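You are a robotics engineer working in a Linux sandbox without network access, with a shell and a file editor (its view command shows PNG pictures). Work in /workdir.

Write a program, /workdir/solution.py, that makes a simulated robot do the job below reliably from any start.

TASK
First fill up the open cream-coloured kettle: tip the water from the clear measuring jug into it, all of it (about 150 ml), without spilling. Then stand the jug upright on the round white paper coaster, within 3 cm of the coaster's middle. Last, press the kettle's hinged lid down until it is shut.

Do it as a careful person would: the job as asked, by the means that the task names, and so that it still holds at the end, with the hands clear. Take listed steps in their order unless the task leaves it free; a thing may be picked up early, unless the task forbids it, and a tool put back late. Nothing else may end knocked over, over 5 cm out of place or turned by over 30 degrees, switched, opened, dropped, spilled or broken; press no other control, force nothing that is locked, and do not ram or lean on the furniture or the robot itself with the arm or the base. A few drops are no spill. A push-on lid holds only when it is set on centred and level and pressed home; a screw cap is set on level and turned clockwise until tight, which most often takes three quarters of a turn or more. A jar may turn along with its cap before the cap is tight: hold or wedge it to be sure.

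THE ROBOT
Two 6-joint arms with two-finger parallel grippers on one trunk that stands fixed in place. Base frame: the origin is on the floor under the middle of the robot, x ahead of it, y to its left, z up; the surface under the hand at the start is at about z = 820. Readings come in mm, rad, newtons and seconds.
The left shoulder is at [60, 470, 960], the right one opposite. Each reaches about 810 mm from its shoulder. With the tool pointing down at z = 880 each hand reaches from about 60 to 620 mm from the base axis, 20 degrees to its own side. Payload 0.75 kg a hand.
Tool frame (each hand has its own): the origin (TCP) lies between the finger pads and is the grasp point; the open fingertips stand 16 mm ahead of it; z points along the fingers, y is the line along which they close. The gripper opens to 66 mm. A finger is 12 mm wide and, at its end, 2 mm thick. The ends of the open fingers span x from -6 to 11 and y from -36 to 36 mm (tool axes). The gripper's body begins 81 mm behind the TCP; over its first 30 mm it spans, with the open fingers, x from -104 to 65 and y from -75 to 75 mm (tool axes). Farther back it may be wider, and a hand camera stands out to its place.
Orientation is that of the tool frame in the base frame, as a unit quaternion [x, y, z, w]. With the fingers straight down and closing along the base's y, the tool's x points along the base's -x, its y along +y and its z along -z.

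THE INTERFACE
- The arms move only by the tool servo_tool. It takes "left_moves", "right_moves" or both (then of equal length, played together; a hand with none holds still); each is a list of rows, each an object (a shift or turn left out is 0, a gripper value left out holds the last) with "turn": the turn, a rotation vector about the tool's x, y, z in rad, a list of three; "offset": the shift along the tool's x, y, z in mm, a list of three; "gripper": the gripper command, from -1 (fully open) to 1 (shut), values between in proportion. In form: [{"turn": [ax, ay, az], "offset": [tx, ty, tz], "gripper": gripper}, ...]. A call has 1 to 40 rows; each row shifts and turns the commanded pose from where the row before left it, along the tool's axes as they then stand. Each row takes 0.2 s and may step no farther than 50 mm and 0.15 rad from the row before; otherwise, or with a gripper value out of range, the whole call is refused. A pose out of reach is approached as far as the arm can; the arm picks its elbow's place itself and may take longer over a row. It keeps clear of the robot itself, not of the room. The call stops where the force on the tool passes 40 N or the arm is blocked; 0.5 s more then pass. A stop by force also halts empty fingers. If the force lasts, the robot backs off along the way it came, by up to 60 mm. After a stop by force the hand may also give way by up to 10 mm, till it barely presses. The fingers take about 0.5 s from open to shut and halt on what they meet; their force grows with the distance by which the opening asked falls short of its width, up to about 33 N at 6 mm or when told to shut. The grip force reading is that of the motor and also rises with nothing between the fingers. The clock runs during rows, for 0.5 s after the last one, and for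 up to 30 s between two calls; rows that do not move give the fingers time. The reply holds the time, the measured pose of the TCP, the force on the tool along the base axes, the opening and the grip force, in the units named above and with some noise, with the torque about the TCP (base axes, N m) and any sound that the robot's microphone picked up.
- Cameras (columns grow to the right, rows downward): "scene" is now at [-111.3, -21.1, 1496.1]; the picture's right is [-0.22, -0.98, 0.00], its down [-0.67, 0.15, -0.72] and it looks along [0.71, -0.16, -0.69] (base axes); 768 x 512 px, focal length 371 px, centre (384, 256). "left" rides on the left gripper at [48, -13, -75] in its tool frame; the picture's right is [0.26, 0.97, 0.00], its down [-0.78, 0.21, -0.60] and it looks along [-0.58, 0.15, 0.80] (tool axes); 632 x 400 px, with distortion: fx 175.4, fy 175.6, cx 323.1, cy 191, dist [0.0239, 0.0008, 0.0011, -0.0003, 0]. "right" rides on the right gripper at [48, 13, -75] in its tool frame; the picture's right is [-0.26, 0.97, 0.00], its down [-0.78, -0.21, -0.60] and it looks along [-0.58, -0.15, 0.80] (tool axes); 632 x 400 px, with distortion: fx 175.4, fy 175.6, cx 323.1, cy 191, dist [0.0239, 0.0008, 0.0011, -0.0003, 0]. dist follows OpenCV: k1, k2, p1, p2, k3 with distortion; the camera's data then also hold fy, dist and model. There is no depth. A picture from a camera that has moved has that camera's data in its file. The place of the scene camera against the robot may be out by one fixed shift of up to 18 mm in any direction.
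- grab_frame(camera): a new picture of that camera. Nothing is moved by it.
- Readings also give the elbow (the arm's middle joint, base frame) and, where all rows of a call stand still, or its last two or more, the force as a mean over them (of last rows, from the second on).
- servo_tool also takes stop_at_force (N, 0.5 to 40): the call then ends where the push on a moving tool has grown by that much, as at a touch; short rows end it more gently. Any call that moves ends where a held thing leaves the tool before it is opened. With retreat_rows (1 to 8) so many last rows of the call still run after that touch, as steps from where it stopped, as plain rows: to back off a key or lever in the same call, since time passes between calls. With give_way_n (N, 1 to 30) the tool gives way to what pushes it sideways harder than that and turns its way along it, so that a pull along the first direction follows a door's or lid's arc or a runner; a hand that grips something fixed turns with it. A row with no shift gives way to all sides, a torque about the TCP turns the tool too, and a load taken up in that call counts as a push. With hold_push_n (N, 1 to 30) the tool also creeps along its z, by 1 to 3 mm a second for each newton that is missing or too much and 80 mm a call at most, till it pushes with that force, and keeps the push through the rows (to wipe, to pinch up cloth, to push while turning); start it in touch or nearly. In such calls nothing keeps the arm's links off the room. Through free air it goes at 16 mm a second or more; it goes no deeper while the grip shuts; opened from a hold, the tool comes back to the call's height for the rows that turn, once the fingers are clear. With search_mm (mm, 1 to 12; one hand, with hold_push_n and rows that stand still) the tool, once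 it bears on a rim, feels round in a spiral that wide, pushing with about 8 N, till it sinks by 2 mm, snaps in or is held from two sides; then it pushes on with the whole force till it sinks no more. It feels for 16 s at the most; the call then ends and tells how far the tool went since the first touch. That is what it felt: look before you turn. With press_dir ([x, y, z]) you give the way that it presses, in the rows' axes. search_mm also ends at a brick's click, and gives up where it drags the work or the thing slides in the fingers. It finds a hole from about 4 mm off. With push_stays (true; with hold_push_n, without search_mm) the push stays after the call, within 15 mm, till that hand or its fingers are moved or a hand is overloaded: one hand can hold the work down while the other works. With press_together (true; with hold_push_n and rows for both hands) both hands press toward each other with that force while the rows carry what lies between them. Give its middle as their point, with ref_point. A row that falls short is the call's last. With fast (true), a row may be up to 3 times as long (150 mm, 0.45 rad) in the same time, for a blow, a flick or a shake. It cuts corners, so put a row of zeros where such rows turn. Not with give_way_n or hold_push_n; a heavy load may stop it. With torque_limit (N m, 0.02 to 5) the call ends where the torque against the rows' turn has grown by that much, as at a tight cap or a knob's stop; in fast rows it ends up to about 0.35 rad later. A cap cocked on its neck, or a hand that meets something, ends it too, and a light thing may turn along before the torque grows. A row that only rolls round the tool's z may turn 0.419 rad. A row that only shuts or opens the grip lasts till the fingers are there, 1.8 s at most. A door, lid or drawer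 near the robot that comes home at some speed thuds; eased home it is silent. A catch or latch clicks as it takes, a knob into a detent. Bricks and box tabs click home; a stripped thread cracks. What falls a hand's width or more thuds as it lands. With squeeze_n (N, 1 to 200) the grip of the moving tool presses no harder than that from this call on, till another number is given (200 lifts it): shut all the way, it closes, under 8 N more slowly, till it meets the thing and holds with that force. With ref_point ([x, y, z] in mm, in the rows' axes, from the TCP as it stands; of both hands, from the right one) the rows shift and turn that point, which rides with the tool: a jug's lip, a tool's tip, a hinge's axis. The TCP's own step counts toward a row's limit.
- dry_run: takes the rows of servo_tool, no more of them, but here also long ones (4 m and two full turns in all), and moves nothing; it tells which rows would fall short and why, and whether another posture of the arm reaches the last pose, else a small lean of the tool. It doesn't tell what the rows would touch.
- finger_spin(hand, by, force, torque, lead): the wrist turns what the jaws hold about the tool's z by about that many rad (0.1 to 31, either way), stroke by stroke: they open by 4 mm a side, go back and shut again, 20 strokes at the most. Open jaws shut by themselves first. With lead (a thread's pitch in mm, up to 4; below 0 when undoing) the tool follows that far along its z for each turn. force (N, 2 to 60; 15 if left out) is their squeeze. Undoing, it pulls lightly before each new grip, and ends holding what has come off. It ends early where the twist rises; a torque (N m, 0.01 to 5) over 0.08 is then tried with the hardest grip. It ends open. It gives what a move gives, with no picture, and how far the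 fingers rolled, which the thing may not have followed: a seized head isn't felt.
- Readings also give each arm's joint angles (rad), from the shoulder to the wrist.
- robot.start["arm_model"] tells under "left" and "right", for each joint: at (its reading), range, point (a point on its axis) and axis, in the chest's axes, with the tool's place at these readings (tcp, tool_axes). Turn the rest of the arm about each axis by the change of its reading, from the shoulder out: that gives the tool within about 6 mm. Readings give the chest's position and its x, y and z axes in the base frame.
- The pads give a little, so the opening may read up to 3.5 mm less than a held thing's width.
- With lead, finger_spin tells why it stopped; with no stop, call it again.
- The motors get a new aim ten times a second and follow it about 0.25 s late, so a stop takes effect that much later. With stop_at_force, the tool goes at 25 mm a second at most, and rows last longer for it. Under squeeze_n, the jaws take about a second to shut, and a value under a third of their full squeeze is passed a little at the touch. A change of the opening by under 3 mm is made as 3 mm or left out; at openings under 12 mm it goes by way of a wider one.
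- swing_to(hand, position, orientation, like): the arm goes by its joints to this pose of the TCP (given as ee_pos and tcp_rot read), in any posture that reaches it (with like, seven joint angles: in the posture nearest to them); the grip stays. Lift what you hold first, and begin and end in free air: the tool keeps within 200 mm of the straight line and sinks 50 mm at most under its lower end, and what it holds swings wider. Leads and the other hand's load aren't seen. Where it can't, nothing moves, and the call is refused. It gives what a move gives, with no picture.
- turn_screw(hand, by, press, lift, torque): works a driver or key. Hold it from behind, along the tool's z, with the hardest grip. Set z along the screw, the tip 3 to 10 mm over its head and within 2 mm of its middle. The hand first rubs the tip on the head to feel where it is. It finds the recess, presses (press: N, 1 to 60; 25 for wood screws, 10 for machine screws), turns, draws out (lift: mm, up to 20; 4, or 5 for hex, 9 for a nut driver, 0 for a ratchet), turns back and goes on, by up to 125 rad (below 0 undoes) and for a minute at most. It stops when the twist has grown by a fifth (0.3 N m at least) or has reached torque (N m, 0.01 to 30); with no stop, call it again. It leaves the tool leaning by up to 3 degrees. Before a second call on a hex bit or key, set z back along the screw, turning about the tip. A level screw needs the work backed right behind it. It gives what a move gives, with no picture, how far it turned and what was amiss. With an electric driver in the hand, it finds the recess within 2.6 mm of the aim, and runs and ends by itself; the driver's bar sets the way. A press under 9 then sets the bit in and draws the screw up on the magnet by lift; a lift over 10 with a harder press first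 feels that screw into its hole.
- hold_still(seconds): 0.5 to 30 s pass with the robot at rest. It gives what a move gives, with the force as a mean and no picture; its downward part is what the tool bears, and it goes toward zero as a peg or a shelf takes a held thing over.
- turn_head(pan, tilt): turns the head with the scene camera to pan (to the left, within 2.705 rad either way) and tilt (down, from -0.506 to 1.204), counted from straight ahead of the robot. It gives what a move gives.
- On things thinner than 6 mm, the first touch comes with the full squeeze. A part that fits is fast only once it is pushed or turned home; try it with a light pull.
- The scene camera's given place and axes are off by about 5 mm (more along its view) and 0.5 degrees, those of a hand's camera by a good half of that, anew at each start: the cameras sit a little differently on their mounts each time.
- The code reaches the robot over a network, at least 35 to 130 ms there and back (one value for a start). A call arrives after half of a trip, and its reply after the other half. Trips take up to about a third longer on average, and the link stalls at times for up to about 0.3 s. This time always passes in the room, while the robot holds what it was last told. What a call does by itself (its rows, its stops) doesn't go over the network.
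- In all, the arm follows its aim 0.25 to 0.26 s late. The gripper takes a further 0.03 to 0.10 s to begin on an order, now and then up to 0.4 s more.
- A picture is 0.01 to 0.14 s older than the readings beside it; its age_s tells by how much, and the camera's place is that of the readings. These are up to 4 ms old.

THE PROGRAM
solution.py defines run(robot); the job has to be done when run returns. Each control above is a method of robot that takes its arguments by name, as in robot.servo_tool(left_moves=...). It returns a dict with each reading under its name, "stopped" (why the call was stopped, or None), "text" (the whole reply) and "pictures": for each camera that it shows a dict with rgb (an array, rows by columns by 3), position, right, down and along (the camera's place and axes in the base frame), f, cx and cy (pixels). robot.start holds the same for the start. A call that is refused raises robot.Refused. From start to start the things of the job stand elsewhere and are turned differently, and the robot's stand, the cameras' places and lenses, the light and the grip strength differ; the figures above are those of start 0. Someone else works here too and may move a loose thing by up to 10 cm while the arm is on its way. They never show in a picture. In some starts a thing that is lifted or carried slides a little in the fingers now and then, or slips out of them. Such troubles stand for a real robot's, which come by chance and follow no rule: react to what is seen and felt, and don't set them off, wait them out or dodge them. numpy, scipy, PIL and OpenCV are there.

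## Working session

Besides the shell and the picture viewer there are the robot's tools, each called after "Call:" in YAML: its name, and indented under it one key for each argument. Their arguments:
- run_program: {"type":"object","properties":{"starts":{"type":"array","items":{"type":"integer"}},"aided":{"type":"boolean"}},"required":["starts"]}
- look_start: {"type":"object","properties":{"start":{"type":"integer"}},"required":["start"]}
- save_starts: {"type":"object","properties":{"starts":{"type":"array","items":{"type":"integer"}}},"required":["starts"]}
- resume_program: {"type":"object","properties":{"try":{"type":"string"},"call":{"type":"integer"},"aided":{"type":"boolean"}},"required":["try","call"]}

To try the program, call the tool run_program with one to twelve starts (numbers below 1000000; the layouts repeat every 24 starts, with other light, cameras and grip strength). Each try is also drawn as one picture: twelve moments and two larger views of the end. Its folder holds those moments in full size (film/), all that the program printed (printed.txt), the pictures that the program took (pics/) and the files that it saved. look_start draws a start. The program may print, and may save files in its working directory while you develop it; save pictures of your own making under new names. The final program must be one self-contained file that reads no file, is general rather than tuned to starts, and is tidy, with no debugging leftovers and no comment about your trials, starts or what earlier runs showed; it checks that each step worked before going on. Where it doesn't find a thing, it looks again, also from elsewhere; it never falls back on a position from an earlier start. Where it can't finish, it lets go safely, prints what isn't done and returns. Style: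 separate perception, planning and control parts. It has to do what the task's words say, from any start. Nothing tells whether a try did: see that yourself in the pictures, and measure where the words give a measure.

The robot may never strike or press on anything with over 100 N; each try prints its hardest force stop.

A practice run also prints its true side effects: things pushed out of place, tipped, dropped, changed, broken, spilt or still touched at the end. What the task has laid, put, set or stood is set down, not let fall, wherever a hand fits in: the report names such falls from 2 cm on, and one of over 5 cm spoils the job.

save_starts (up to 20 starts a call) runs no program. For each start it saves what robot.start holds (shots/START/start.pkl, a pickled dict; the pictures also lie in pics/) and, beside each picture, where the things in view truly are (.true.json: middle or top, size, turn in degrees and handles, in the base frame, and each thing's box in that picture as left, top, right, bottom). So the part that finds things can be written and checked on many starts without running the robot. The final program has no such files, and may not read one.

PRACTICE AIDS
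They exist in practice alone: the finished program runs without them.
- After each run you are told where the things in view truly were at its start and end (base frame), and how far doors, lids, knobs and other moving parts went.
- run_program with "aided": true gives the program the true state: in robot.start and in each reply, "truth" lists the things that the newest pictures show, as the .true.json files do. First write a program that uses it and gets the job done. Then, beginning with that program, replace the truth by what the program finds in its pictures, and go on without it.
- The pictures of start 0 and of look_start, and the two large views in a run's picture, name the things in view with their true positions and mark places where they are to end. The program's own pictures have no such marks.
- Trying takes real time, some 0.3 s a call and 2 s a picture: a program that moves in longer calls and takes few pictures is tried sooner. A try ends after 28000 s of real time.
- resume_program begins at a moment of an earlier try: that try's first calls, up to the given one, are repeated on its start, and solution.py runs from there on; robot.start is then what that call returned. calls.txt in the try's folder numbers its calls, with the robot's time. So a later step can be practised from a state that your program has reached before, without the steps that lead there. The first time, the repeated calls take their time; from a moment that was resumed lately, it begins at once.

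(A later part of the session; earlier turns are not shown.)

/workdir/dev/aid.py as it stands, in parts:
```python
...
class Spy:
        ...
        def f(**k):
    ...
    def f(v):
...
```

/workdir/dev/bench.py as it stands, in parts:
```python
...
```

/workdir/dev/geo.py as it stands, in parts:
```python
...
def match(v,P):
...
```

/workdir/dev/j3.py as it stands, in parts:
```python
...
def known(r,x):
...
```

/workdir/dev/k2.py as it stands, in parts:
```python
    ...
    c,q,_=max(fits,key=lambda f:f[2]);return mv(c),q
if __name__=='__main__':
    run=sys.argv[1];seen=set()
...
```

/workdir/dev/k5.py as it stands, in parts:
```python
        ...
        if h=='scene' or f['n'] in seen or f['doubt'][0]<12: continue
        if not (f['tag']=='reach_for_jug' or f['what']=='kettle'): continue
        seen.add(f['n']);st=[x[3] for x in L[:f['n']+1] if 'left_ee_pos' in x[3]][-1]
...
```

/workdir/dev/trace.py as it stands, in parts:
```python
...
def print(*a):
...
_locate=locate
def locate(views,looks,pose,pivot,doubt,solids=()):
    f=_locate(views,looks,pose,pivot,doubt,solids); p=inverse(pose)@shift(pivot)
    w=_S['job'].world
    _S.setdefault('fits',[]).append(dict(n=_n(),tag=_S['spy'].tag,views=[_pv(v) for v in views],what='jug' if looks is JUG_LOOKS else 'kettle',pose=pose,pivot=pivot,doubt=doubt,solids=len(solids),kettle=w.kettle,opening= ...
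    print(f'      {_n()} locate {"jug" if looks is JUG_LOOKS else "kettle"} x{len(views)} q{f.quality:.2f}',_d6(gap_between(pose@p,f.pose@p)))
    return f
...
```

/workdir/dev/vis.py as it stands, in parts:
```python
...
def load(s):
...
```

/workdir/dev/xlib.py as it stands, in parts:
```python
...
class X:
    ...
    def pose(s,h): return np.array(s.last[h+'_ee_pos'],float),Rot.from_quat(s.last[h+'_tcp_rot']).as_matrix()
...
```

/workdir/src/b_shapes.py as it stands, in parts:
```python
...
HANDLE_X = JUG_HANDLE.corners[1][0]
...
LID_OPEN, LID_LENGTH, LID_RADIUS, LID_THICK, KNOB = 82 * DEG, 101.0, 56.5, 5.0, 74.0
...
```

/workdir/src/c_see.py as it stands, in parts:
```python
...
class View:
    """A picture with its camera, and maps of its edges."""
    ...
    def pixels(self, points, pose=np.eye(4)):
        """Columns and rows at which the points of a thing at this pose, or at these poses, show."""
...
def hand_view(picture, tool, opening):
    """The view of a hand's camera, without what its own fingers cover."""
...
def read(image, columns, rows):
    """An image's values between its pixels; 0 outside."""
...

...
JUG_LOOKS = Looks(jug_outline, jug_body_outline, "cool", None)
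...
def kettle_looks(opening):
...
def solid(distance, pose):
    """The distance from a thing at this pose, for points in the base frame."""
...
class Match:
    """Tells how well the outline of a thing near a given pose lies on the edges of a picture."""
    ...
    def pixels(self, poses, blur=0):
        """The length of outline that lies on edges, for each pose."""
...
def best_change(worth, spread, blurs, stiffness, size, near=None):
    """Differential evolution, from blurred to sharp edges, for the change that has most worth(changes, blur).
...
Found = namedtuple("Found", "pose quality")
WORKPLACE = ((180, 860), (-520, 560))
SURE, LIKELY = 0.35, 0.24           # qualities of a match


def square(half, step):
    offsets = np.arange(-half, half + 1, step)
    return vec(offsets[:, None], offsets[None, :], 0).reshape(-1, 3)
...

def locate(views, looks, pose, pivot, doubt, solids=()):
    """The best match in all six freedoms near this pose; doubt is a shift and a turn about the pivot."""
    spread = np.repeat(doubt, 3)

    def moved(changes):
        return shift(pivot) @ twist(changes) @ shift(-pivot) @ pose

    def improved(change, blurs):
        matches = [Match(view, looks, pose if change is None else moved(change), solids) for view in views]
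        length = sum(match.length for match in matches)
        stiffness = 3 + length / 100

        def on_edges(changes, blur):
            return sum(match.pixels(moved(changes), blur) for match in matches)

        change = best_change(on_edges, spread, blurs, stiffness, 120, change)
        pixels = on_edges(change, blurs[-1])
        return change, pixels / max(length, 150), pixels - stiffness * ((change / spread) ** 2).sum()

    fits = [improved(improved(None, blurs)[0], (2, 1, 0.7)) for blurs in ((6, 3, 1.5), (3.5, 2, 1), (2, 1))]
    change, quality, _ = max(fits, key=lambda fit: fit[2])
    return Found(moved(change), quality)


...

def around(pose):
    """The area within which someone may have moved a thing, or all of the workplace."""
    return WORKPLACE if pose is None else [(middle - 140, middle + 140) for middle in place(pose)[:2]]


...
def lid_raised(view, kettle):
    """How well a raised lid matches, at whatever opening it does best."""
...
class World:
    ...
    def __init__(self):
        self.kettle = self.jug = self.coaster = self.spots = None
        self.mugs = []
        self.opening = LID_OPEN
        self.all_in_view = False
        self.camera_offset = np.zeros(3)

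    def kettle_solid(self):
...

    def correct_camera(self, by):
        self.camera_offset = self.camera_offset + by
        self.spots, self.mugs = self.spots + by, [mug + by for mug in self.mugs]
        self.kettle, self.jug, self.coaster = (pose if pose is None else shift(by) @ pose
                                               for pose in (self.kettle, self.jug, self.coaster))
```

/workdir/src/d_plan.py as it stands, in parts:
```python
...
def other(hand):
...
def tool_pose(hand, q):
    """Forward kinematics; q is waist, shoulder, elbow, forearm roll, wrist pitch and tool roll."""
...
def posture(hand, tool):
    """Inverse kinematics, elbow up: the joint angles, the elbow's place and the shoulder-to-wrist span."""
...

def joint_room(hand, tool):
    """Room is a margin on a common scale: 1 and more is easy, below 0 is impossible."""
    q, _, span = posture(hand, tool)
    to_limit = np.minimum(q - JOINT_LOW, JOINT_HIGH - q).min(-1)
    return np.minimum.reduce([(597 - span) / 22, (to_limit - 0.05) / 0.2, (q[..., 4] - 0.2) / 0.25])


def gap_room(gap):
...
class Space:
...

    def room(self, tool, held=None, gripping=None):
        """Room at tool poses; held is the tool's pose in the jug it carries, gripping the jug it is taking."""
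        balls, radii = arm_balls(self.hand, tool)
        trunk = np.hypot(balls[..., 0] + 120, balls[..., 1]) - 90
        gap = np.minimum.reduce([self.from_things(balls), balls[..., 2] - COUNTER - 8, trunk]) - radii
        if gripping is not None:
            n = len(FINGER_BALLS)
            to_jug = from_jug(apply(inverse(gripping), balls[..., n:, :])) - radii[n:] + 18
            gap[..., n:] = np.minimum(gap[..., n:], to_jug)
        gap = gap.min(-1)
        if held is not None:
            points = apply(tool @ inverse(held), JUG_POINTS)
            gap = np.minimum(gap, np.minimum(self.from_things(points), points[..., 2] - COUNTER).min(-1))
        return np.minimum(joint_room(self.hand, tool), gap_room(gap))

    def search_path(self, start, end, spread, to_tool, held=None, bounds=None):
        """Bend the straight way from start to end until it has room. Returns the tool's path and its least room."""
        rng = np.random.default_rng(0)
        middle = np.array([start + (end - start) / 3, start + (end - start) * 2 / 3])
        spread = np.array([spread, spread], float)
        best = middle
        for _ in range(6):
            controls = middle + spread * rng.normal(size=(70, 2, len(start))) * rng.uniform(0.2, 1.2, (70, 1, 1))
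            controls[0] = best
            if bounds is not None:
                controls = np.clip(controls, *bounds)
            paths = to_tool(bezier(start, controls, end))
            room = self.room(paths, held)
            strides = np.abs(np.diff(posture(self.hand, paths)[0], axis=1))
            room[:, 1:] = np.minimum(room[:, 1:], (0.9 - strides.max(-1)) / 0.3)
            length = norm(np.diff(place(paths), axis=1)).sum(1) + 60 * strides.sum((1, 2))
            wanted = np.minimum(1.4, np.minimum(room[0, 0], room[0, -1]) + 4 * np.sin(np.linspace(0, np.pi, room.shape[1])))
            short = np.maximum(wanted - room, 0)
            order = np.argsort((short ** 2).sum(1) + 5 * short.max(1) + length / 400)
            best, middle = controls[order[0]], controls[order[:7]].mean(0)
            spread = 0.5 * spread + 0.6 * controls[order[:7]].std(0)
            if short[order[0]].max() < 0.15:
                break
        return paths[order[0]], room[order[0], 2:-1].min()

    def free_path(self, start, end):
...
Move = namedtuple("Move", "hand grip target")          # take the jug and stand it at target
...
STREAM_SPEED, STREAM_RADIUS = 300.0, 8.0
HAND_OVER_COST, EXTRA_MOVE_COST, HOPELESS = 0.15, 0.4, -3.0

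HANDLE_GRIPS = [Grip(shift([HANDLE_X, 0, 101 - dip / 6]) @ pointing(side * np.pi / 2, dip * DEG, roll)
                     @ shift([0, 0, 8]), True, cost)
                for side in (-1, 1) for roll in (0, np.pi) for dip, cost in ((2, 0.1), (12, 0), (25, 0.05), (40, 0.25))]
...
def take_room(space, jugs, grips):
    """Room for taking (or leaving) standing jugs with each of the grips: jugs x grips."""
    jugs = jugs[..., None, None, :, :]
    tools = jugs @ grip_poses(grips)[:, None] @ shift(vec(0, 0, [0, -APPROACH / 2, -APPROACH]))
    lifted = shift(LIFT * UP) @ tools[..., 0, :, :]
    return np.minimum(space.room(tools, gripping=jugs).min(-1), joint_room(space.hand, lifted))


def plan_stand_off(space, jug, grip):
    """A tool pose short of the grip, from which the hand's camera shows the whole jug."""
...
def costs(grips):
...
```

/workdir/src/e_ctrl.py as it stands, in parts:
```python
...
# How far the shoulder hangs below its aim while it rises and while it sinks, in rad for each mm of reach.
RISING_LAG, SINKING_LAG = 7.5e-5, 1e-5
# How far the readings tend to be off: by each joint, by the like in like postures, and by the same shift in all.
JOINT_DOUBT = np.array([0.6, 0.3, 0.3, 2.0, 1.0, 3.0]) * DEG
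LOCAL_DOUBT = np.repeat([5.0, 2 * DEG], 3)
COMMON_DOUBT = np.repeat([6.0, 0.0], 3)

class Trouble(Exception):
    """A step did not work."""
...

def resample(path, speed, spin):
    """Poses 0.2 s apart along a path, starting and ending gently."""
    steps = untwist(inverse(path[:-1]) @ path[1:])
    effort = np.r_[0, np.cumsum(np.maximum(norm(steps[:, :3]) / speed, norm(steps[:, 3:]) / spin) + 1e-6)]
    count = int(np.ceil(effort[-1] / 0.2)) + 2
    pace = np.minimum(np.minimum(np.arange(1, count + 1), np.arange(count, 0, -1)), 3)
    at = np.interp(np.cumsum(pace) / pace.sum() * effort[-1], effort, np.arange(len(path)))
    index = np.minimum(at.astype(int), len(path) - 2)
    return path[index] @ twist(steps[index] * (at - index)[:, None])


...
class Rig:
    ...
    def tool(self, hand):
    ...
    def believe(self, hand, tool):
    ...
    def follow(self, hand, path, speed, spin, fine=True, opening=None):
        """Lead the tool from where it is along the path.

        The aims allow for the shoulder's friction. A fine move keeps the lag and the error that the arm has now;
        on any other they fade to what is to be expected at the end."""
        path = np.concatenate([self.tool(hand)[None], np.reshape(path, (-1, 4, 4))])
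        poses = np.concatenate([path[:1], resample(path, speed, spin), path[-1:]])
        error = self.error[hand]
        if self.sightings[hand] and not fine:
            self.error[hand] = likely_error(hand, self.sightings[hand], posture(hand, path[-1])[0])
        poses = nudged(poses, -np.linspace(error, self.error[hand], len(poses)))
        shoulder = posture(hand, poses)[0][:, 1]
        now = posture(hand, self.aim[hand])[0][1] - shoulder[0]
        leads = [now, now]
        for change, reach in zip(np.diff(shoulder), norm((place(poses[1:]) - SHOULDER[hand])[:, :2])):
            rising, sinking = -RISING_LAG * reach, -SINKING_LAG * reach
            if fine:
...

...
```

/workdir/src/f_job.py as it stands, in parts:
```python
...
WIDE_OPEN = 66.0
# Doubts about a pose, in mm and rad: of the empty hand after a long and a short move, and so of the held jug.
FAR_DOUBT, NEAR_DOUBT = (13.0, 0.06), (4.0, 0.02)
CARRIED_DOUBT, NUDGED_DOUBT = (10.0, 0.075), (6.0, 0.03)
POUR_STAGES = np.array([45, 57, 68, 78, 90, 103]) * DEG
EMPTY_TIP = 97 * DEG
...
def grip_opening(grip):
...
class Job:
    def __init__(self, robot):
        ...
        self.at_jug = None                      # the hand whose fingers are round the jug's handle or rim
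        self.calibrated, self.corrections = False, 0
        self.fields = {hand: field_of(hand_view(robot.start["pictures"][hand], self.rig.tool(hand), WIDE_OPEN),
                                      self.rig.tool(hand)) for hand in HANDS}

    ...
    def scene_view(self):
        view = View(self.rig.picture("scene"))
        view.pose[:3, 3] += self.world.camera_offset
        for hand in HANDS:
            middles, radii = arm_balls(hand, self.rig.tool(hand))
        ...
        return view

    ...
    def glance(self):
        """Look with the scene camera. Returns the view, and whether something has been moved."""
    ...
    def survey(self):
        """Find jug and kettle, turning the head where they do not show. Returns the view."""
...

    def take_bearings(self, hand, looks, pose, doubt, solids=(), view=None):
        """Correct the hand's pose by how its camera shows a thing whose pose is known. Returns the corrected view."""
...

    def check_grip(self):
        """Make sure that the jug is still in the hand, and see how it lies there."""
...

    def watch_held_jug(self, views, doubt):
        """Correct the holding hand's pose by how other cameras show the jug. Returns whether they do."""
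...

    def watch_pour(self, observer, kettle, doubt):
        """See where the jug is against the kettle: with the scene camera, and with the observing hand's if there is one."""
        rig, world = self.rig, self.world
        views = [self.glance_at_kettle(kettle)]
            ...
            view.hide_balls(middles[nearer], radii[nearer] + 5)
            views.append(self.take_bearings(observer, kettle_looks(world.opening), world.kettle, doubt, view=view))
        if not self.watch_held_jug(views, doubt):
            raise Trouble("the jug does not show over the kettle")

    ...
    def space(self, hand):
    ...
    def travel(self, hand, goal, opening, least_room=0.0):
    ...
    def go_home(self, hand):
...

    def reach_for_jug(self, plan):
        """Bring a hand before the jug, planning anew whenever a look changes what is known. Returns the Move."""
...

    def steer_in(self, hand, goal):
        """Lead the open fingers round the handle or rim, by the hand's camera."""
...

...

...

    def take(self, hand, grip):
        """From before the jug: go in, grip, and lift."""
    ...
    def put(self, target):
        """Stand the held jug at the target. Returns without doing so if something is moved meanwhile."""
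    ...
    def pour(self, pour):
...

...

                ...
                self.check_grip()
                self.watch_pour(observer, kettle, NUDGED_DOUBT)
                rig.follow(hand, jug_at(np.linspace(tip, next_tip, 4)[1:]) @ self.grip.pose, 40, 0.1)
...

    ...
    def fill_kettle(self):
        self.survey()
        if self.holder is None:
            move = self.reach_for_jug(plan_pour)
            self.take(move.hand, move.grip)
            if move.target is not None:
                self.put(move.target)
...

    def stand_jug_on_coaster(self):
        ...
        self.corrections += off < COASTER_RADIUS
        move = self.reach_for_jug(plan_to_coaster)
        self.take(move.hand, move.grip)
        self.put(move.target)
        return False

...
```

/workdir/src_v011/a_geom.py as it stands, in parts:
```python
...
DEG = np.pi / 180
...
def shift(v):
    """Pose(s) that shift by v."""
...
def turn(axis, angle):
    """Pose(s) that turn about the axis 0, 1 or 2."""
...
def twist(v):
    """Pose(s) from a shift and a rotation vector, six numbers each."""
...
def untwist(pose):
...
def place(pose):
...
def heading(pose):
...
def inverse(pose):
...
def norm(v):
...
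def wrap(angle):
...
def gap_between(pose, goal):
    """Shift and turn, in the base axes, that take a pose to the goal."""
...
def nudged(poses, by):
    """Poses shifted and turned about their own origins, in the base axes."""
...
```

```bash
cd /workdir/dev && cat > k6.py <<'E'
# perturbation benchmark for first bearings
from bench import *
R=[r for p in (0,1) for r in pickle.load(open(f'refs{p}.pkl','rb'))]
def trials(kind,reps,scale):
    rng=np.random.default_rng(1)
    for r in R:
        if kind=='jug' and not(r['tag']=='reach_for_jug' and r['qq'][0]>0.36): continue
        if kind=='kettle' and not(r['what']=='kettle' and r['qq'][1]>0.45): continue
        for k in range(reps):
            Tt=inverse(r['M'])@r['T']   # true tool
            dq=rng.normal(size=6)*np.array([.8,.6,.6,2,1.8,2.5])*DEG*scale
            e=gap_between(tool_pose(r['h'],r['q']),tool_pose(r['h'],r['q']+dq))+np.r_[rng.normal(size=3)*[8,8,5]*scale**.5,0,0,0]
            Tb=nudged(Tt,-e);rel=rng.normal(size=4)*[3,3,3*DEG,1.5*DEG]
            yield r,Tt,Tb,shift([rel[0],rel[1],0])@r['K']@turn(2,rel[3]),e
_V={}
def view_for(r,Tb):
    key=(r['run'],r['n'])
    if key not in _V:
        _V.clear();v=View(r['pic']);v.clear=np.unpackbits(r['clear'])[:v.clear.size].reshape(v.clear.shape).copy();_V[key]=v,v.pose.copy()
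    v,P=_V[key];v.pose=Tb@inverse(r['T'])@P;return v
def loc(views,things,pivot,doubt,starts,stiff=100,size=120):
    spread=np.repeat(doubt,3)
    def moved(c): return shift(pivot)@twist(c)@shift(-pivot)
    def improved(change,blurs):
        ms=[(Match(v,l,p if change is None else moved(change)@p,s),p) for l,p,s in things for v in views]
        length=sum(m.length for m,_ in ms);st=3+length/stiff
        def on(c,b):
            M=moved(c);return sum(m.pixels(M@p,b) for m,p in ms)
        change=best_change(on,spread,blurs,st,size,change);px=on(change,blurs[-1])
        return change,px/max(length,150),px-st*((change/spread)**2).sum()
    fits=[improved(improved(None,b)[0],(2,1,.7)) for b in starts]
    c,q,s=max(fits,key=lambda f:f[2]);return moved(c),q
S0=((6,3,1.5),(3.5,2,1),(2,1));S1=((16,9,5,3),(10,6,3),(6,3,1.5),(3.5,2,1))
def things(r,K,both):
    kl=kettle_looks(LID_OPEN)
    if r['what']=='kettle': return [(kl,K,[])]
    return [(JUG_LOOKS,r['J'],[solid(kl.opaque,K)])]+[(kl,K,[])]*both
def two(v,r,K,Tb,doubt,starts,both=1,**k):
    M,q=loc([v],things(r,K,both),place(Tb),doubt,starts,**k);t=things(r,K,0)[0]
    M2,q=loc([v],[(t[0],M@t[1],t[2])],place(Tb),NUDGED_DOUBT,S0[1:]);return M2@M,q
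def best_of(*fits): return max(fits,key=lambda f:f[1])
V=dict(v0=lambda v,r,K,Tb:loc([v],things(r,K,0),place(Tb),(13,.06),S0),
 wide=lambda v,r,K,Tb:loc([v],things(r,K,0),place(Tb),(20,.08),S1),
 wide2=lambda v,r,K,Tb:two(v,r,K,Tb,(22,.09),S1,0),
 both=lambda v,r,K,Tb:two(v,r,K,Tb,(20,.08),S1),
 both_s=lambda v,r,K,Tb:two(v,r,K,Tb,(20,.08),S1,stiff=200),
 both0=lambda v,r,K,Tb:two(v,r,K,Tb,(20,.08),S0),
 )
if __name__=='__main__':
    kind,reps,scale=sys.argv[1],int(sys.argv[2]),float(sys.argv[3])
    for name in sys.argv[4:]:
        res=[];t=time.time()
        for r,Tt,Tb,K,e in trials(kind,reps,scale):
            M,q=V[name](view_for(r,Tb),r,K,Tb)
            P=r['J']@shift([HANDLE_X,0,100]) if kind=='jug' else r['K']@shift([0,0,197])
            d=gap_between(inverse(Tt)@P,inverse(Tb)@M@P)
            res.append((norm(d[:3]),norm(d[3:])/DEG,q,norm(e[:3]),r['run'],r['n']))
        a=np.array([x[:4] for x in res]);bad=(a[:,0]>14)|(a[:,1]>8)
        print(name,len(a),'bad',bad.sum(),'median',np.median(a,0).round(2),'t',round((time.time()-t)/len(a),2))
        print('    ',[(x[4][2:],x[5],int(x[3]),int(x[0]),round(float(x[2]),2)) for x,b in zip(res,bad) if b][:14],flush=True)
E
export OMP_NUM_THREADS=1 OPENBLAS_NUM_THREADS=1; time (python3 k6.py jug 2 1.5 v0 wide wide2 > o0.txt & python3 k6.py jug 2 1.5 both both_s both0 > o1.txt; wait); cat o0.txt o1.txt
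```

```text
v0 100 bad 17 median [ 3.71  2.18  0.53 23.23] t 0.21
     [('1_start12', 83, 23, 33, 0.34), ('2_start13', 29, 17, 17, 0.58), ('2_start6', 7, 27, 20, 0.34), ('3_start17', 4, 31, 41, 0.22), ('3_start19', 66, 18, 20, 0.6), ('3_start21', 4, 33, 49, 0.14), ('3_start21', 67, 44, 26, 0.35), ('3_start23', 4, 33, 25, 0.34), ('3_start23', 65, 47, 33, 0.34), ('1_start1', 63, 63, 87, 0.36), ('1_start14', 28, 22, 25, 0.34), ('2_start7', 4, 23, 14, 0.48), ('2_start7', 4, 23, 22, 0.54), ('3_start16', 4, 44, 42, 0.19)]
wide 100 bad 10 median [ 3.13  2.54  0.54 23.23] t 0.29
     [('1_start8', 32, 23, 14, 0.48), ('1_start8', 32, 19, 15, 0.48), ('2_start13', 29, 17, 22, 0.56), ('3_start19', 66, 18, 20, 0.6), ('3_start23', 4, 33, 24, 0.34), ('1_start1', 63, 63, 89, 0.38), ('1_start14', 28, 22, 25, 0.34), ('2_start7', 4, 23, 22, 0.55), ('3_start18', 4, 45, 44, 0.36), ('3_start22', 99, 15, 14, 0.69)]
wide2 100 bad 7 median [ 3.23  2.65  0.54 23.23] t 0.41
     [('1_start8', 32, 19, 15, 0.48), ('2_start13', 29, 17, 22, 0.55), ('3_start19', 66, 18, 20, 0.6), ('3_start23', 4, 33, 24, 0.36), ('1_start14', 28, 22, 25, 0.34), ('2_start7', 4, 23, 22, 0.55), ('3_start22', 99, 15, 14, 0.69)]
both 100 bad 2 median [ 2.06  1.31  0.52 23.23] t 0.61
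     [('1_start14', 28, 22, 26, 0.32), ('3_start18', 4, 45, 45, 0.33)]
both_s 100 bad 3 median [ 2.16  1.35  0.52 23.23] t 0.6
     [('2_start6', 7, 27, 21, 0.34), ('1_start14', 28, 22, 23, 0.32), ('3_start18', 4, 45, 45, 0.33)]
both0 100 bad 4 median [ 2.1   1.39  0.52 23.23] t 0.4
     [('3_start23', 65, 47, 31, 0.33), ('1_start1', 63, 63, 16, 0.48), ('1_start14', 28, 22, 26, 0.32), ('3_start6', 7, 27, 24, 0.33)]
real	2m42.639s
user	4m7.287s
sys	0m5.608s
```

```bash
cd /workdir/dev && cat >> k6.py <<'E'
E
python3 - <<'E'
s=open('/workdir/dev/k6.py').read()
s=s.replace(" )\nif __name__"," big=lambda v,r,K,Tb:two(v,r,K,Tb,(22,.09),S1+((2,1),),size=250),\n big2=lambda v,r,K,Tb:two(v,r,K,Tb,(22,.09),((12,6,3),(8,4,2),(6,3,1.5),(4,2,1),(3,1.5),(2,1)),size=200,stiff=150),\n )\nif __name__")
open('/workdir/dev/k6.py','w').write(s)
E
export OMP_NUM_THREADS=1 OPENBLAS_NUM_THREADS=1; time ( (python3 k6.py jug 4 1.7 both; python3 k6.py kettle 2 1.7 v0 wide wide2) > o0.txt & python3 k6.py jug 4 1.7 big big2 > o1.txt; wait); cat o0.txt o1.txt
```

```text
both 200 bad 8 median [ 1.96  1.27  0.52 22.14] t 0.54
     [('2_start13', 4, 5, 17, 0.37), ('2_start13', 4, 17, 18, 0.4), ('3_start19', 4, 34, 18, 0.5), ('3_start21', 4, 48, 62, 0.19), ('3_start23', 4, 32, 25, 0.34), ('1_start1', 63, 55, 32, 0.39), ('2_start11', 4, 24, 21, 0.47), ('3_start20', 4, 27, 37, 0.31)]
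v0 94 bad 5 median [ 4.2   1.18  0.65 22.44] t 0.27
     [('1_start3', 21, 39, 63, 0.19), ('2_start13', 112, 44, 63, 0.16), ('2_start2', 63, 20, 17, 0.4), ('2_start7', 21, 40, 54, 0.08), ('3_start16', 93, 60, 92, 0.08)]
wide 94 bad 1 median [ 4.    1.23  0.66 22.44] t 0.39
     [('2_start13', 112, 44, 62, 0.18)]
wide2 94 bad 1 median [ 4.05  1.27  0.66 22.44] t 0.53
     [('2_start13', 112, 44, 67, 0.2)]
big 200 bad 8 median [ 1.92  1.24  0.52 22.14] t 0.97
     [('2_start13', 4, 5, 15, 0.37), ('2_start13', 4, 17, 18, 0.39), ('3_start19', 4, 34, 20, 0.5), ('3_start21', 4, 48, 76, 0.14), ('3_start23', 4, 32, 25, 0.34), ('1_start1', 63, 55, 32, 0.4), ('2_start11', 4, 24, 21, 0.47), ('3_start20', 4, 27, 37, 0.32)]
big2 200 bad 8 median [ 1.93  1.19  0.52 22.14] t 0.83
     [('2_start13', 4, 5, 15, 0.39), ('2_start13', 4, 17, 18, 0.39), ('3_start19', 4, 34, 18, 0.5), ('3_start21', 4, 48, 76, 0.15), ('3_start23', 4, 32, 24, 0.34), ('1_start1', 63, 55, 32, 0.4), ('2_start11', 4, 24, 21, 0.47), ('2_start2', 4, 36, 17, 0.39)]
real	5m59.732s
user	9m36.432s
sys	0m6.362s
```

```bash
cd /workdir/dev && python3 - <<'E'
s=open('/workdir/dev/k6.py').read()
s=s.replace("stiff=100,size=120)","stiff=100,size=120,base=0,off=0)").replace("px-st*((change/spread)**2).sum()","px-base*length-st*((change/spread)**2).sum()")
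s=s.replace("    fits=[improved(improved(None,b)[0],(2,1,.7)) for b in starts]\n","""    fits=[improved(improved(None,b)[0],(2,1,.7)) for b in starts]
    if off:
        for c in np.r_[np.eye(6)[:3],-np.eye(6)[:3]]*spread*off: fits.append(improved(improved(c,(6,3,1.5))[0],(2,1,.7)))
""")
s=s.replace(" )\nif __name__"," b25=lambda v,r,K,Tb:two(v,r,K,Tb,(22,.09),S1,base=.25,stiff=150),\n off=lambda v,r,K,Tb:two(v,r,K,Tb,(22,.09),S1[1:3],base=.25,stiff=150,off=1.2),\n )\nif __name__")
open('/workdir/dev/k6.py','w').write(s)
E
export OMP_NUM_THREADS=1 OPENBLAS_NUM_THREADS=1; time ( (python3 k6.py jug 4 1.7 b25) > o0.txt & python3 k6.py jug 4 1.7 off > o1.txt; wait); cat o0.txt o1.txt
```

```text
b25 200 bad 8 median [ 1.92  1.26  0.52 22.14] t 0.54
     [('2_start13', 4, 5, 15, 0.39), ('2_start13', 4, 17, 18, 0.4), ('3_start19', 4, 34, 18, 0.5), ('3_start21', 4, 48, 65, 0.18), ('3_start23', 4, 32, 25, 0.34), ('1_start1', 63, 55, 32, 0.39), ('2_start11', 4, 24, 21, 0.47), ('3_start20', 4, 27, 24, 0.36)]
off 200 bad 4 median [ 1.85  1.22  0.52 22.14] t 0.88
     [('2_start13', 4, 5, 15, 0.39), ('3_start19', 4, 34, 21, 0.5), ('3_start21', 4, 48, 26, 0.56), ('1_start1', 63, 55, 32, 0.39)]
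real	2m56.869s
user	4m42.041s
sys	0m2.701s
```

```bash
cd /workdir && sed -n 48,66p runs/013_start22/calls.txt | cut -c1-220; cp solution.py /tmp/sol_keep.py; cat > solution.py <<'E'
def run(robot):
    print(robot.start["text"][:900])
    for c in ("scene","left"):
        r=robot.grab_frame(camera=c)
        print([t for t in r.get("truth",[]) if t["name"]=="measuring jug"])
    r=robot.servo_tool(left_moves=[{"gripper":0.09}]*4)
    for c in ("scene","left"):
        r=robot.grab_frame(camera=c)
        print([t for t in r.get("truth",[]) if t["name"]=="measuring jug"])
E
```

```text
48 141.0 s servo_tool
49 141.1 s grab_frame
50 141.4 s grab_frame
51 143.9 s servo_tool
52 144.0 s grab_frame
53 146.0 s servo_tool
54 146.1 s grab_frame
55 148.8 s servo_tool
56 148.9 s grab_frame
57 150.7 s servo_tool
58 150.8 s grab_frame
59 153.0 s servo_tool
60 153.1 s grab_frame
61 155.6 s servo_tool
62 155.7 s grab_frame
63 156.0 s grab_frame
64 158.1 s servo_tool
65 158.2 s grab_frame
66 160.4 s servo_tool
```

Call:
resume_program:
  try: "013_start22"
  call: 43
  aided: true

```text
start 22: the program ran to its end; ended at 126 s after 5 calls; force stops 0; side effects: jug is still touched; picture: runs/014_start22/film.png
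truly, at the start (base frame, mm): measuring jug middle [277.0, 132.0, 892.0], turned -90.0 degrees; kettle middle [403.0, -117.0, 918.0], turned 75.0 degrees; right coaster top [482.0, 206.0, 820.0], turned -56.0 degrees; kettle lid middle [409.0, -96.0, 1076.0], turned to 81.8 degrees (shut 0.0, open 82.0); make-up mirror arm middle [432.0, 682.0, 1380.0], turned to 60.0 degrees (shut 0.0, open 60.0); cleaning cloth middle [347.0, 398.0, 823.0], its own corners [[237.0, 513.0, 823.0], [231.0, 295.0, 823.0], [451.0, 288.0, 823.0], [457.0, 506.0, 823.0]], 100% lying open; mug middle [530.0, 490.0, 867.0], turned -20.0 degrees; mirror cloth middle [347.0, 658.0, 823.0], its own corners [[237.0, 773.0, 823.0], [230.0, 556.0, 823.0], [450.0, 548.0, 823.0], [457.0, 765.0, 823.0]], 100% lying open; spent reed middle [650.0, -452.0, 917.0], turned -90.0 degrees
truly, at the end (base frame, mm): measuring jug middle [312.0, 110.0, 892.0], turned -113.0 degrees; kettle middle [406.0, -115.0, 918.0], turned 72.0 degrees; right coaster top [482.0, 206.0, 820.0], turned -56.0 degrees; kettle lid middle [412.0, -94.0, 1076.0], turned to 81.9 degrees (shut 0.0, open 82.0); paper coaster middle [482.0, 206.0, 820.0], turned -77.0 degrees; cleaning cloth middle [347.0, 398.0, 823.0], its own corners [[237.0, 513.0, 823.0], [231.0, 295.0, 823.0], [451.0, 288.0, 823.0], [457.0, 506.0, 823.0]], 100% lying open; spent reed middle [650.0, -452.0, 917.0], turned -90.0 degrees; mug middle [670.0, 132.0, 867.0], turned -90.0 degrees
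truly, parts that move: kettle lid turns from 0 (shut) to 82 (open) degrees: 81.8 at the start, 81.8 to 81.9 on the way, 81.9 at the end; make-up mirror arm turns from 0 (shut) to 60 (open) degrees: 60 at the start, 60 to 60 on the way, 60 at the end
clock: 123.5
left_ee_pos: [260.1, 71.8, 955.7]
left_tcp_rot: [0.09, 0.785, -0.046, 0.612]
left_contact_force: [-0.4, 0.2, -0.6]
left_torque: [-0.01, -0.11, -0.06]
left_grip_width: 0.0
left_finger_force: 19.4
left_joint angles: [1.543, 0.339, 0.0, 2.047, -1.552, 1.241, 2.314]
left_elbow: [63.9, 314.1, 1223.1]
right_ee_pos: [298.9, -470.8, 1160.9]
right_tcp_rot: [0.004, 1.0, -0.003, 0.003]
right_contact_force: [-1.4, 1.3, -0.9]
right_torque: [-0.02, -0.21, 0.0]
right_grip_width: 66.0
right_finger_force: 0.0
right_joint angles: [0.002, -0.347, 0.0, 1.583, -0.005, 1.897, 0.007]
right_elbow: [14.1, -470.0, 1261.9]
left joints allow a turn about the tool's z of: [5.236, -0.698]
chest position: [0.1, 0.1, 960.0]
chest axes: [[1.0, 0.0, 0.0], [0.0, 1.0, 0.0], [0.0, 0.0, 1.0]]
head pan, tilt: [0.155, 0.88]
stopped in row 7 (left hand): the held thing left the tool; the commanded pose is now the m
[{'name': 'measuring jug', 'centre': [311.0, 109.0, 892.0], 'size': [173.0, 120.0, 145.0], 'yaw': -113.0, 'tilt': 0, 'foot_top_z': [820.0, 965.0], 'handles': [[280.0, 35.0, 900.0]]}]
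[{'name': 'measuring jug', 'centre': [311.0, 109.0, 892.0], 'size': [173.0, 120.0, 145.0], 'yaw': -113.0, 'tilt': 0, 'foot_top_z': [820.0, 965.0], 'handles': [[280.0, 35.0, 900.0]]}]
[{'name': 'measuring jug', 'centre': [312.0, 110.0, 892.0], 'size': [173.0, 120.0, 145.0], 'yaw': -113.0, 'tilt': 0, 'foot_top_z': [820.0, 965.0], 'handles': [[280.0, 36.0, 900.0]]}]
[{'name': 'measuring jug', 'centre': [312.0, 110.0, 892.0], 'size': [173.0, 120.0, 145.0], 'yaw': -113.0, 'tilt': 0, 'foot_top_z': [820.0, 965.0], 'handles': [[280.0, 36.0, 900.0]]}]
```

```bash
cd /workdir && cp -r src /tmp/src_013 && python3 - <<'E'
def sub(p,a,b):
    s=open(p).read(); assert s.count(a)==1,(p,a,s.count(a)); open(p,'w').write(s.replace(a,b))
p='src/c_see.py'; s=open(p).read()
i=s.index('def locate('); j=s.index('def around(pose)')
s=s[:i]+'''def locate(views, looks, pose, pivot, doubt, solids=(), landmarks=()):
    """The best match in all six freedoms near this pose; doubt is a shift and a turn about the pivot.

    Landmarks (looks and pose) that stand fixed beside the thing are matched along with it at first."""
    spread = np.repeat(doubt, 3)
    things = [(looks, pose, solids)] + [(*landmark, ()) for landmark in landmarks]

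    def motion(changes):
        return shift(pivot) @ twist(changes) @ shift(-pivot)

    def improved(change, blurs):
        so_far = np.eye(4) if change is None else motion(change)
        matches = [(Match(view, kind, so_far @ at, hidden_by), at) for view in views for kind, at, hidden_by in things]
        length = sum(match.length for match, _ in matches)
        stiffness = 3 + length / (150 if landmarks else 100)

        def on_edges(changes, blur):
            motions = motion(changes)
            return sum(match.pixels(motions @ at, blur) for match, at in matches)

        change = best_change(on_edges, spread, blurs, stiffness, 120, change)
        pixels = on_edges(change, blurs[-1])
        return change, pixels / max(length, 150), pixels - LIKELY * length - stiffness * ((change / spread) ** 2).sum()

    starts = [(None, blurs) for blurs in ((6, 3, 1.5), (3.5, 2, 1), (2, 1))]
    if doubt == FAR_DOUBT:
        starts += [(None, (10, 6, 3))] + [(way * spread * axis, (6, 3, 1.5)) for axis in np.eye(6)[:3] for way in (-1.2, 1.2)]
    change, quality, _ = max((improved(improved(*start)[0], (2, 1, 0.7)) for start in starts), key=lambda fit: fit[2])
    if landmarks:
        return locate(views, looks, motion(change) @ pose, pivot, NUDGED_DOUBT, solids)
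    return Found(motion(change) @ pose, quality)


def sight_jug(view, world, pivot):
    """The standing jug's match in a hand's first view of it, and its turn if that clearly differs from the known one."""
    def match_at(yaw):
        return locate([view], JUG_LOOKS, world.jug @ turn(2, yaw), pivot, FAR_DOUBT, world.kettle_solid(),
                      [(kettle_looks(world.opening), world.kettle)])

    seen = match_at(0)
    if seen.quality < SURE + 0.07:
        rival = max(map(match_at, (-0.75, -0.5, -0.25, 0.25, 0.5, 0.75)), key=lambda f: f.quality)
        yaw = wrap(heading(rival.pose) - heading(world.jug))
        if abs(yaw) > 0.15 and rival.quality > max(LIKELY, seen.quality) + 0.06:
            return rival, yaw
    return seen, 0.0


'''+s[j:]
open(p,'w').write(s)
sub(p,'''SURE, LIKELY = 0.35, 0.24           # qualities of a match
''','''SURE, LIKELY = 0.35, 0.24           # qualities of a match
# Doubts about a pose, in mm and rad: of the empty hand after a long and a short move, and so of the held jug.
FAR_DOUBT, NEAR_DOUBT = (22.0, 0.09), (4.0, 0.02)
CARRIED_DOUBT, NUDGED_DOUBT = (10.0, 0.075), (6.0, 0.03)
''')
sub(p,'''        self.mugs = []
        self.opening''','''        self.mugs, self.failed_moves = [], []
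        self.opening''')
p='src/f_job.py'
sub(p,'''# Doubts about a pose, in mm and rad: of the empty hand after a long and a short move, and so of the held jug.
FAR_DOUBT, NEAR_DOUBT = (13.0, 0.06), (4.0, 0.02)
CARRIED_DOUBT, NUDGED_DOUBT = (10.0, 0.075), (6.0, 0.03)
''','')
E
grep -n "FAR_DOUBT\|costs(" src/*.py | cut -c1-170
```

```text
src/c_see.py:282:FAR_DOUBT, NEAR_DOUBT = (22.0, 0.09), (4.0, 0.02)
src/c_see.py:388:    if doubt == FAR_DOUBT:
src/c_see.py:399:        return locate([view], JUG_LOOKS, world.jug @ turn(2, yaw), pivot, FAR_DOUBT, world.kettle_solid(),
src/d_plan.py:276:def costs(grips):
src/d_plan.py:304:            worth = (worth_there(hand, usable) + joined(here[here > 0]) - 1 - costs(usable)
src/d_plan.py:325:        pouring[hand] = pour_worth(spaces[hand], options, HANDLE_GRIPS) - costs(HANDLE_GRIPS)[:, None] - cost
src/d_plan.py:380:    worth += np.maximum((joined(take_room(helper, targets, grips)) + onward - costs(grips)).max(1) - 2, -1.5)
src/f_job.py:83:                    world.update_coaster(self.take_bearings(hand, looks, thing, FAR_DOUBT), world.jug)
src/f_job.py:185:            jug = with_true_heading(view, world.jug, place(rig.tool(hand)), FAR_DOUBT, world.kettle_solid())
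src/f_job.py:190:            self.take_bearings(hand, JUG_LOOKS, jug, FAR_DOUBT, world.kettle_solid(), view)
src/f_job.py:292:        self.watch_pour(observer, kettle, FAR_DOUBT)
src/f_job.py:369:            self.take_bearings(hand, kettle_looks(world.opening), kettle, FAR_DOUBT)
```

```bash
cd /workdir && python3 - <<'E'
def sub(p,a,b):
    s=open(p).read(); assert s.count(a)==1,(p,a,s.count(a)); open(p,'w').write(s.replace(a,b))
p='src/c_see.py'
sub(p,"CARRIED_DOUBT, NUDGED_DOUBT = (10.0, 0.075)","CARRIED_DOUBT, NUDGED_DOUBT = (12.0, 0.075)")
sub(p,"    if doubt == FAR_DOUBT:","    if doubt in (FAR_DOUBT, CARRIED_DOUBT):")
sub(p,"        self.camera_offset = np.zeros(3)\n","")
s=open(p).read(); s=s[:s.index("\n    def correct_camera")]; open(p,'w').write(s)

p='src/d_plan.py'
sub(p,'''def joint_room(hand, tool):''','''def joint_room(hand, tool, loaded=False):''')
sub(p,"(597 - span) / 22,","(597 - span) / (45 if loaded else 22),")
sub(p,"joint_room(space.hand, lifted))","joint_room(space.hand, lifted, loaded=True))")
sub(p,'''    def room(self, tool, held=None, gripping=None):
        """Room at tool poses; held is the tool's pose in the jug it carries, gripping the jug it is taking."""''',
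'''    def room(self, tool, held=None, gripping=None, care=1.0):
        """Room at tool poses; held is the tool's pose in the jug it carries, gripping the jug it is taking.

        With more care, the same room takes wider gaps."""''')
sub(p,"return np.minimum(joint_room(self.hand, tool), gap_room(gap))","return np.minimum(joint_room(self.hand, tool), gap_room(gap / care))")
sub(p,'''            room = self.room(paths, held)
            strides = np.abs(np.diff(posture(self.hand, paths)[0], axis=1))
            room[:, 1:] = np.minimum(room[:, 1:], (0.9 - strides.max(-1)) / 0.3)
''','''            room = self.room(paths, held, care=1.6)
            strides = np.abs(np.diff(posture(self.hand, paths)[0], axis=1))
            smooth = (0.9 - strides.max(-1)) / 0.3
            room[:, 1:] = np.minimum(room[:, 1:], smooth)
''')
sub(p,'''        return paths[order[0]], room[order[0], 2:-1].min()
''','''        path = paths[order[0]]
        return path, min(self.room(path[2:-1], held).min(), smooth[order[0]].min())
''')
sub(p,'''def costs(grips):
    return np.array([grip.cost for grip in grips])
''','''def costs(space, grips):
    """What each grip costs; more for each time that it has failed with this hand."""
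    failed = [move.grip for move in space.world.failed_moves if move.hand == space.hand]
    return np.array([grip.cost + FAILURE_COST * sum(grip is failed_grip for failed_grip in failed) for grip in grips])
''')
sub(p,"costs(usable)","costs(space, usable)")
sub(p,"- costs(HANDLE_GRIPS)[:, None] - cost","- costs(spaces[hand], HANDLE_GRIPS)[:, None] - cost")
sub(p,"costs(grips)).max(1)","costs(helper, grips)).max(1)")
sub(p,"HAND_OVER_COST, EXTRA_MOVE_COST, HOPELESS = 0.15, 0.4, -3.0","HAND_OVER_COST, EXTRA_MOVE_COST, FAILURE_COST, HOPELESS = 0.15, 0.4, 0.15, -3.0")

p='src/e_ctrl.py'
sub(p,'''def resample(path, speed, spin):
    """Poses 0.2 s apart along a path, starting and ending gently."""
    steps = untwist(inverse(path[:-1]) @ path[1:])
    effort = np.r_[0, np.cumsum(np.maximum(norm(steps[:, :3]) / speed, norm(steps[:, 3:]) / spin) + 1e-6)]
''','''def resample(hand, path, speed, spin):
    """Poses 0.2 s apart along a path, starting and ending gently.

    A stretched arm goes slowly, or the friction of its joints would read as a blow."""
    steps = untwist(inverse(path[:-1]) @ path[1:])
    q, _, span = posture(hand, path)
    stretch = np.clip((np.maximum(span[:-1], span[1:]) - 480) / 70, 0, 1)
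    seconds = np.maximum.reduce([norm(steps[:, :3]) / speed, norm(steps[:, 3:]) / spin,
                                 stretch * np.abs(np.diff(q[:, 1:3], axis=0)).max(1) / STRETCHED_RATE])
    effort = np.r_[0, np.cumsum(seconds + 1e-6)]
''')
sub(p,"resample(path, speed, spin), path[-1:]","resample(hand, path, speed, spin), path[-1:]")
sub(p,"RISING_LAG, SINKING_LAG = 7.5e-5, 1e-5\n","RISING_LAG, SINKING_LAG = 7.5e-5, 1e-5\nSTRETCHED_RATE = 0.15       # rad a second, of shoulder and elbow\n")
sub(p,"COMMON_DOUBT = np.repeat([6.0, 0.0], 3)","COMMON_DOUBT = np.repeat([9.0, 0.0], 3)")

p='src/f_job.py'
sub(p,"        self.calibrated, self.corrections = False, 0\n","        self.corrections, self.lid_when_open = 0, None\n")
sub(p,"        view.pose[:3, 3] += self.world.camera_offset\n","")
s=open(p).read()
i=s.index("    def take_bearings("); j=s.index("    def check_grip(")
s=s[:i]+'''    def correct_hand(self, hand, view, pose, seen):
        """Correct a hand and its view, in which a thing that stands at this pose was seen."""
        if seen.quality < LIKELY:
            raise Trouble(f"the {hand} hand's camera does not show what it should")
        correction = pose @ inverse(seen.pose)
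        self.rig.believe(hand, correction @ self.rig.tool(hand))
        view.pose = correction @ view.pose

    def take_bearings(self, hand, looks, pose, doubt, solids=(), view=None):
        """Correct the hand's pose by how its camera shows a thing whose pose is known. Returns the corrected view."""
        view = view or self.hand_view(hand)
        self.correct_hand(hand, view, pose, locate([view], looks, pose, place(self.rig.tool(hand)), doubt, solids))
        return view

'''+s[j:]
i=s.index("    def reach_for_jug("); j=s.index("    def steer_in(")
s=s[:i]+'''    def fetch_jug(self, plan):
        """Take the jug up as plan(world) has it, planning anew whenever a look changes what is known. Returns the Move."""
        for _ in range(5):
            move = plan(self.world)
            if move is None:
                raise Trouble("no way to handle the jug was found")
            try:
                if self.reach_for_jug(move.hand, move.grip):
                    self.take(move.hand, move.grip)
                    return move
            except Trouble:
                self.world.failed_moves.append(move)
                raise
        raise Trouble("the things do not stay where they are")

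    def reach_for_jug(self, hand, grip):
        """Bring a hand before the jug and see where it has got to. Returns whether all is as planned."""
        world = self.world
        self.go_home(other(hand))
        self.travel(hand, plan_stand_off(self.space(hand), world.jug, grip), grip_opening(grip))
        if self.glance()[1]:
            return False
        view = self.hand_view(hand)
        seen, yaw = sight_jug(view, world, place(self.rig.tool(hand)))
        world.jug = world.jug @ turn(2, yaw)
        self.correct_hand(hand, view, world.jug, seen)
        return yaw == 0

'''+s[j:]
open(p,'w').write(s)
sub(p,'''    def watch_pour(self, observer, kettle, doubt):
        """See where the jug is against the kettle: with the scene camera, and with the observing hand's if there is one."""
''','''    def watch_pour(self, observer, kettle, observer_doubt=NUDGED_DOUBT, jug_doubt=NUDGED_DOUBT):
        """See where the jug is against the kettle: with the scene camera, and with the observing hand's if there is one."""
''')
sub(p,"world.kettle, doubt, view=view))","world.kettle, observer_doubt, view=view))")
sub(p,"if not self.watch_held_jug(views, doubt):","if not self.watch_held_jug(views, jug_doubt):")
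sub(p,"self.watch_pour(observer, kettle, FAR_DOUBT)","self.watch_pour(observer, kettle, FAR_DOUBT, CARRIED_DOUBT)")
s=open(p).read().replace("self.watch_pour(observer, kettle, NUDGED_DOUBT)","self.watch_pour(observer, kettle)"); open(p,'w').write(s)
sub(p,'''        self.survey()
        if self.holder is None:
            move = self.reach_for_jug(plan_pour)
            self.take(move.hand, move.grip)
''','''        view = self.survey()
        if self.holder is None:
            self.check_lid_open(view)
            move = self.fetch_jug(plan_pour)
''')
sub(p,'''        move = self.reach_for_jug(plan_to_coaster)
        self.take(move.hand, move.grip)
        self.put(move.target)
''','''        self.put(self.fetch_jug(plan_to_coaster).target)
''')
sub(p,'''    def check_grip(self):''','''    def check_lid_open(self, view):
        raised = lid_raised(view, self.world.kettle)
        self.lid_when_open = self.lid_when_open or raised
        if raised < min(SURE, 0.6 * self.lid_when_open):
            raise Trouble("the kettle's lid has fallen shut")

    def check_grip(self):''')
E
cd dev && cat feas.py && sed -i 's/^for _m in (.fill_kettle.,/for _m in (\x27fetch_jug\x27,\x27fill_kettle\x27,/' trace.py && python3 - <<'E'
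s=open('/workdir/dev/trace.py').read()
s=s.replace("def locate(views,looks,pose,pivot,doubt,solids=()):\n    f=_locate(views,looks,pose,pivot,doubt,solids);","def locate(views,looks,pose,pivot,doubt,solids=(),landmarks=()):\n    _S['depth']=_S.get('depth',0)+1; f=_locate(views,looks,pose,pivot,doubt,solids,landmarks); _S['depth']-=1\n    if _S['depth']: return f\n   ")
open('/workdir/dev/trace.py','w').write(s)
E
grep -n -A6 "^def locate" trace.py
```

```text
from ld import *
def gi(g): return [i for i,x in enumerate(HANDLE_GRIPS+RIM_GRIPS) if x is g][0]
def ds(J): return (place(J)[:2].round().tolist(),round(heading(J)/DEG))
for s in map(int,sys.argv[1:] or range(24)):
  st=vis.load(s)[0];t=time.time();out=[];v=View(st["pictures"]["scene"]);w=World();w.update(v);w.chart_counter(v);out.append('%d spots %d mugs'%(len(w.spots),len(w.mugs)))
  if w.coaster is None: out.append('no coaster');w.coaster=shift(layout(s)[2])
  try:
    p=plan_pour(w)
    if p.target is not None:
        out.append(f'STAGE {p.hand} g{gi(p.grip)} {ds(w.jug)}->{ds(p.target)}');w.jug=p.target;p=plan_pour(w)
    h,g,_=p;S=Space(h,w);J=w.jug;JL=shift(LIFT*UP)@J;po=choose_pour(S,g,JL);ww=pour_worth(S,[po],[g])[0,0]
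    P0=pour_poses(w.kettle,po.azimuth,po.lip,POUR_TIPS)[0]
    path,room=S.carry_path(g.pose,JL,P0)
    out.append(f'pour {h} g{gi(g)} take {take_room(S,J,[g])[0]:.1f} w{ww:.2f} m{po.margin:.0f} route {room:.1f}')
    tg=plan_onto_coaster(S,g,P0)
    if tg is None:
        tg=plan_hand_over(S,g,P0);out.append(f'down {ds(tg)}');w.jug=tg
        m=plan_to_coaster(w);out.append(f'{m.hand} g{gi(m.grip)} {ds(m.target)} take {take_room(Space(m.hand,w),np.array([tg,m.target]),[m.grip])[:,0].round(1)}');w.jug=m.target
    else: out.append(f'coaster {ds(tg)} {take_room(S,tg,[g])[0]:.1f}');w.jug=tg
    c=plan_lid(w,{h:tool_of(st,h) for h in HANDS});out.append('lid '+c[0])
  except Exception as e: out.append(repr(e))
  print(s,' | '.join(out),round(time.time()-t,1),flush=True)
47:def locate(views,looks,pose,pivot,doubt,solids=(),landmarks=()):
48-    _S['depth']=_S.get('depth',0)+1; f=_locate(views,looks,pose,pivot,doubt,solids,landmarks); _S['depth']-=1
49-    if _S['depth']: return f
50-    p=inverse(pose)@shift(pivot)
51-    w=_S['job'].world
52-    _S.setdefault('fits',[]).append(dict(n=_n(),tag=_S['spy'].tag,views=[_pv(v) for v in views],what='jug' if looks is JUG_LOOKS else 'kettle',pose=pose,pivot=pivot,doubt=doubt,solids=len(solids),kettle=w.kettle,opening=w.opening,found=f.pose,q=f.quality))
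53-    print(f'      {_n()} locate {"jug" if looks is JUG_LOOKS else "kettle"} x{len(views)} q{f.quality:.2f}',_d6(gap_between(pose@p,f.pose@p)))
```

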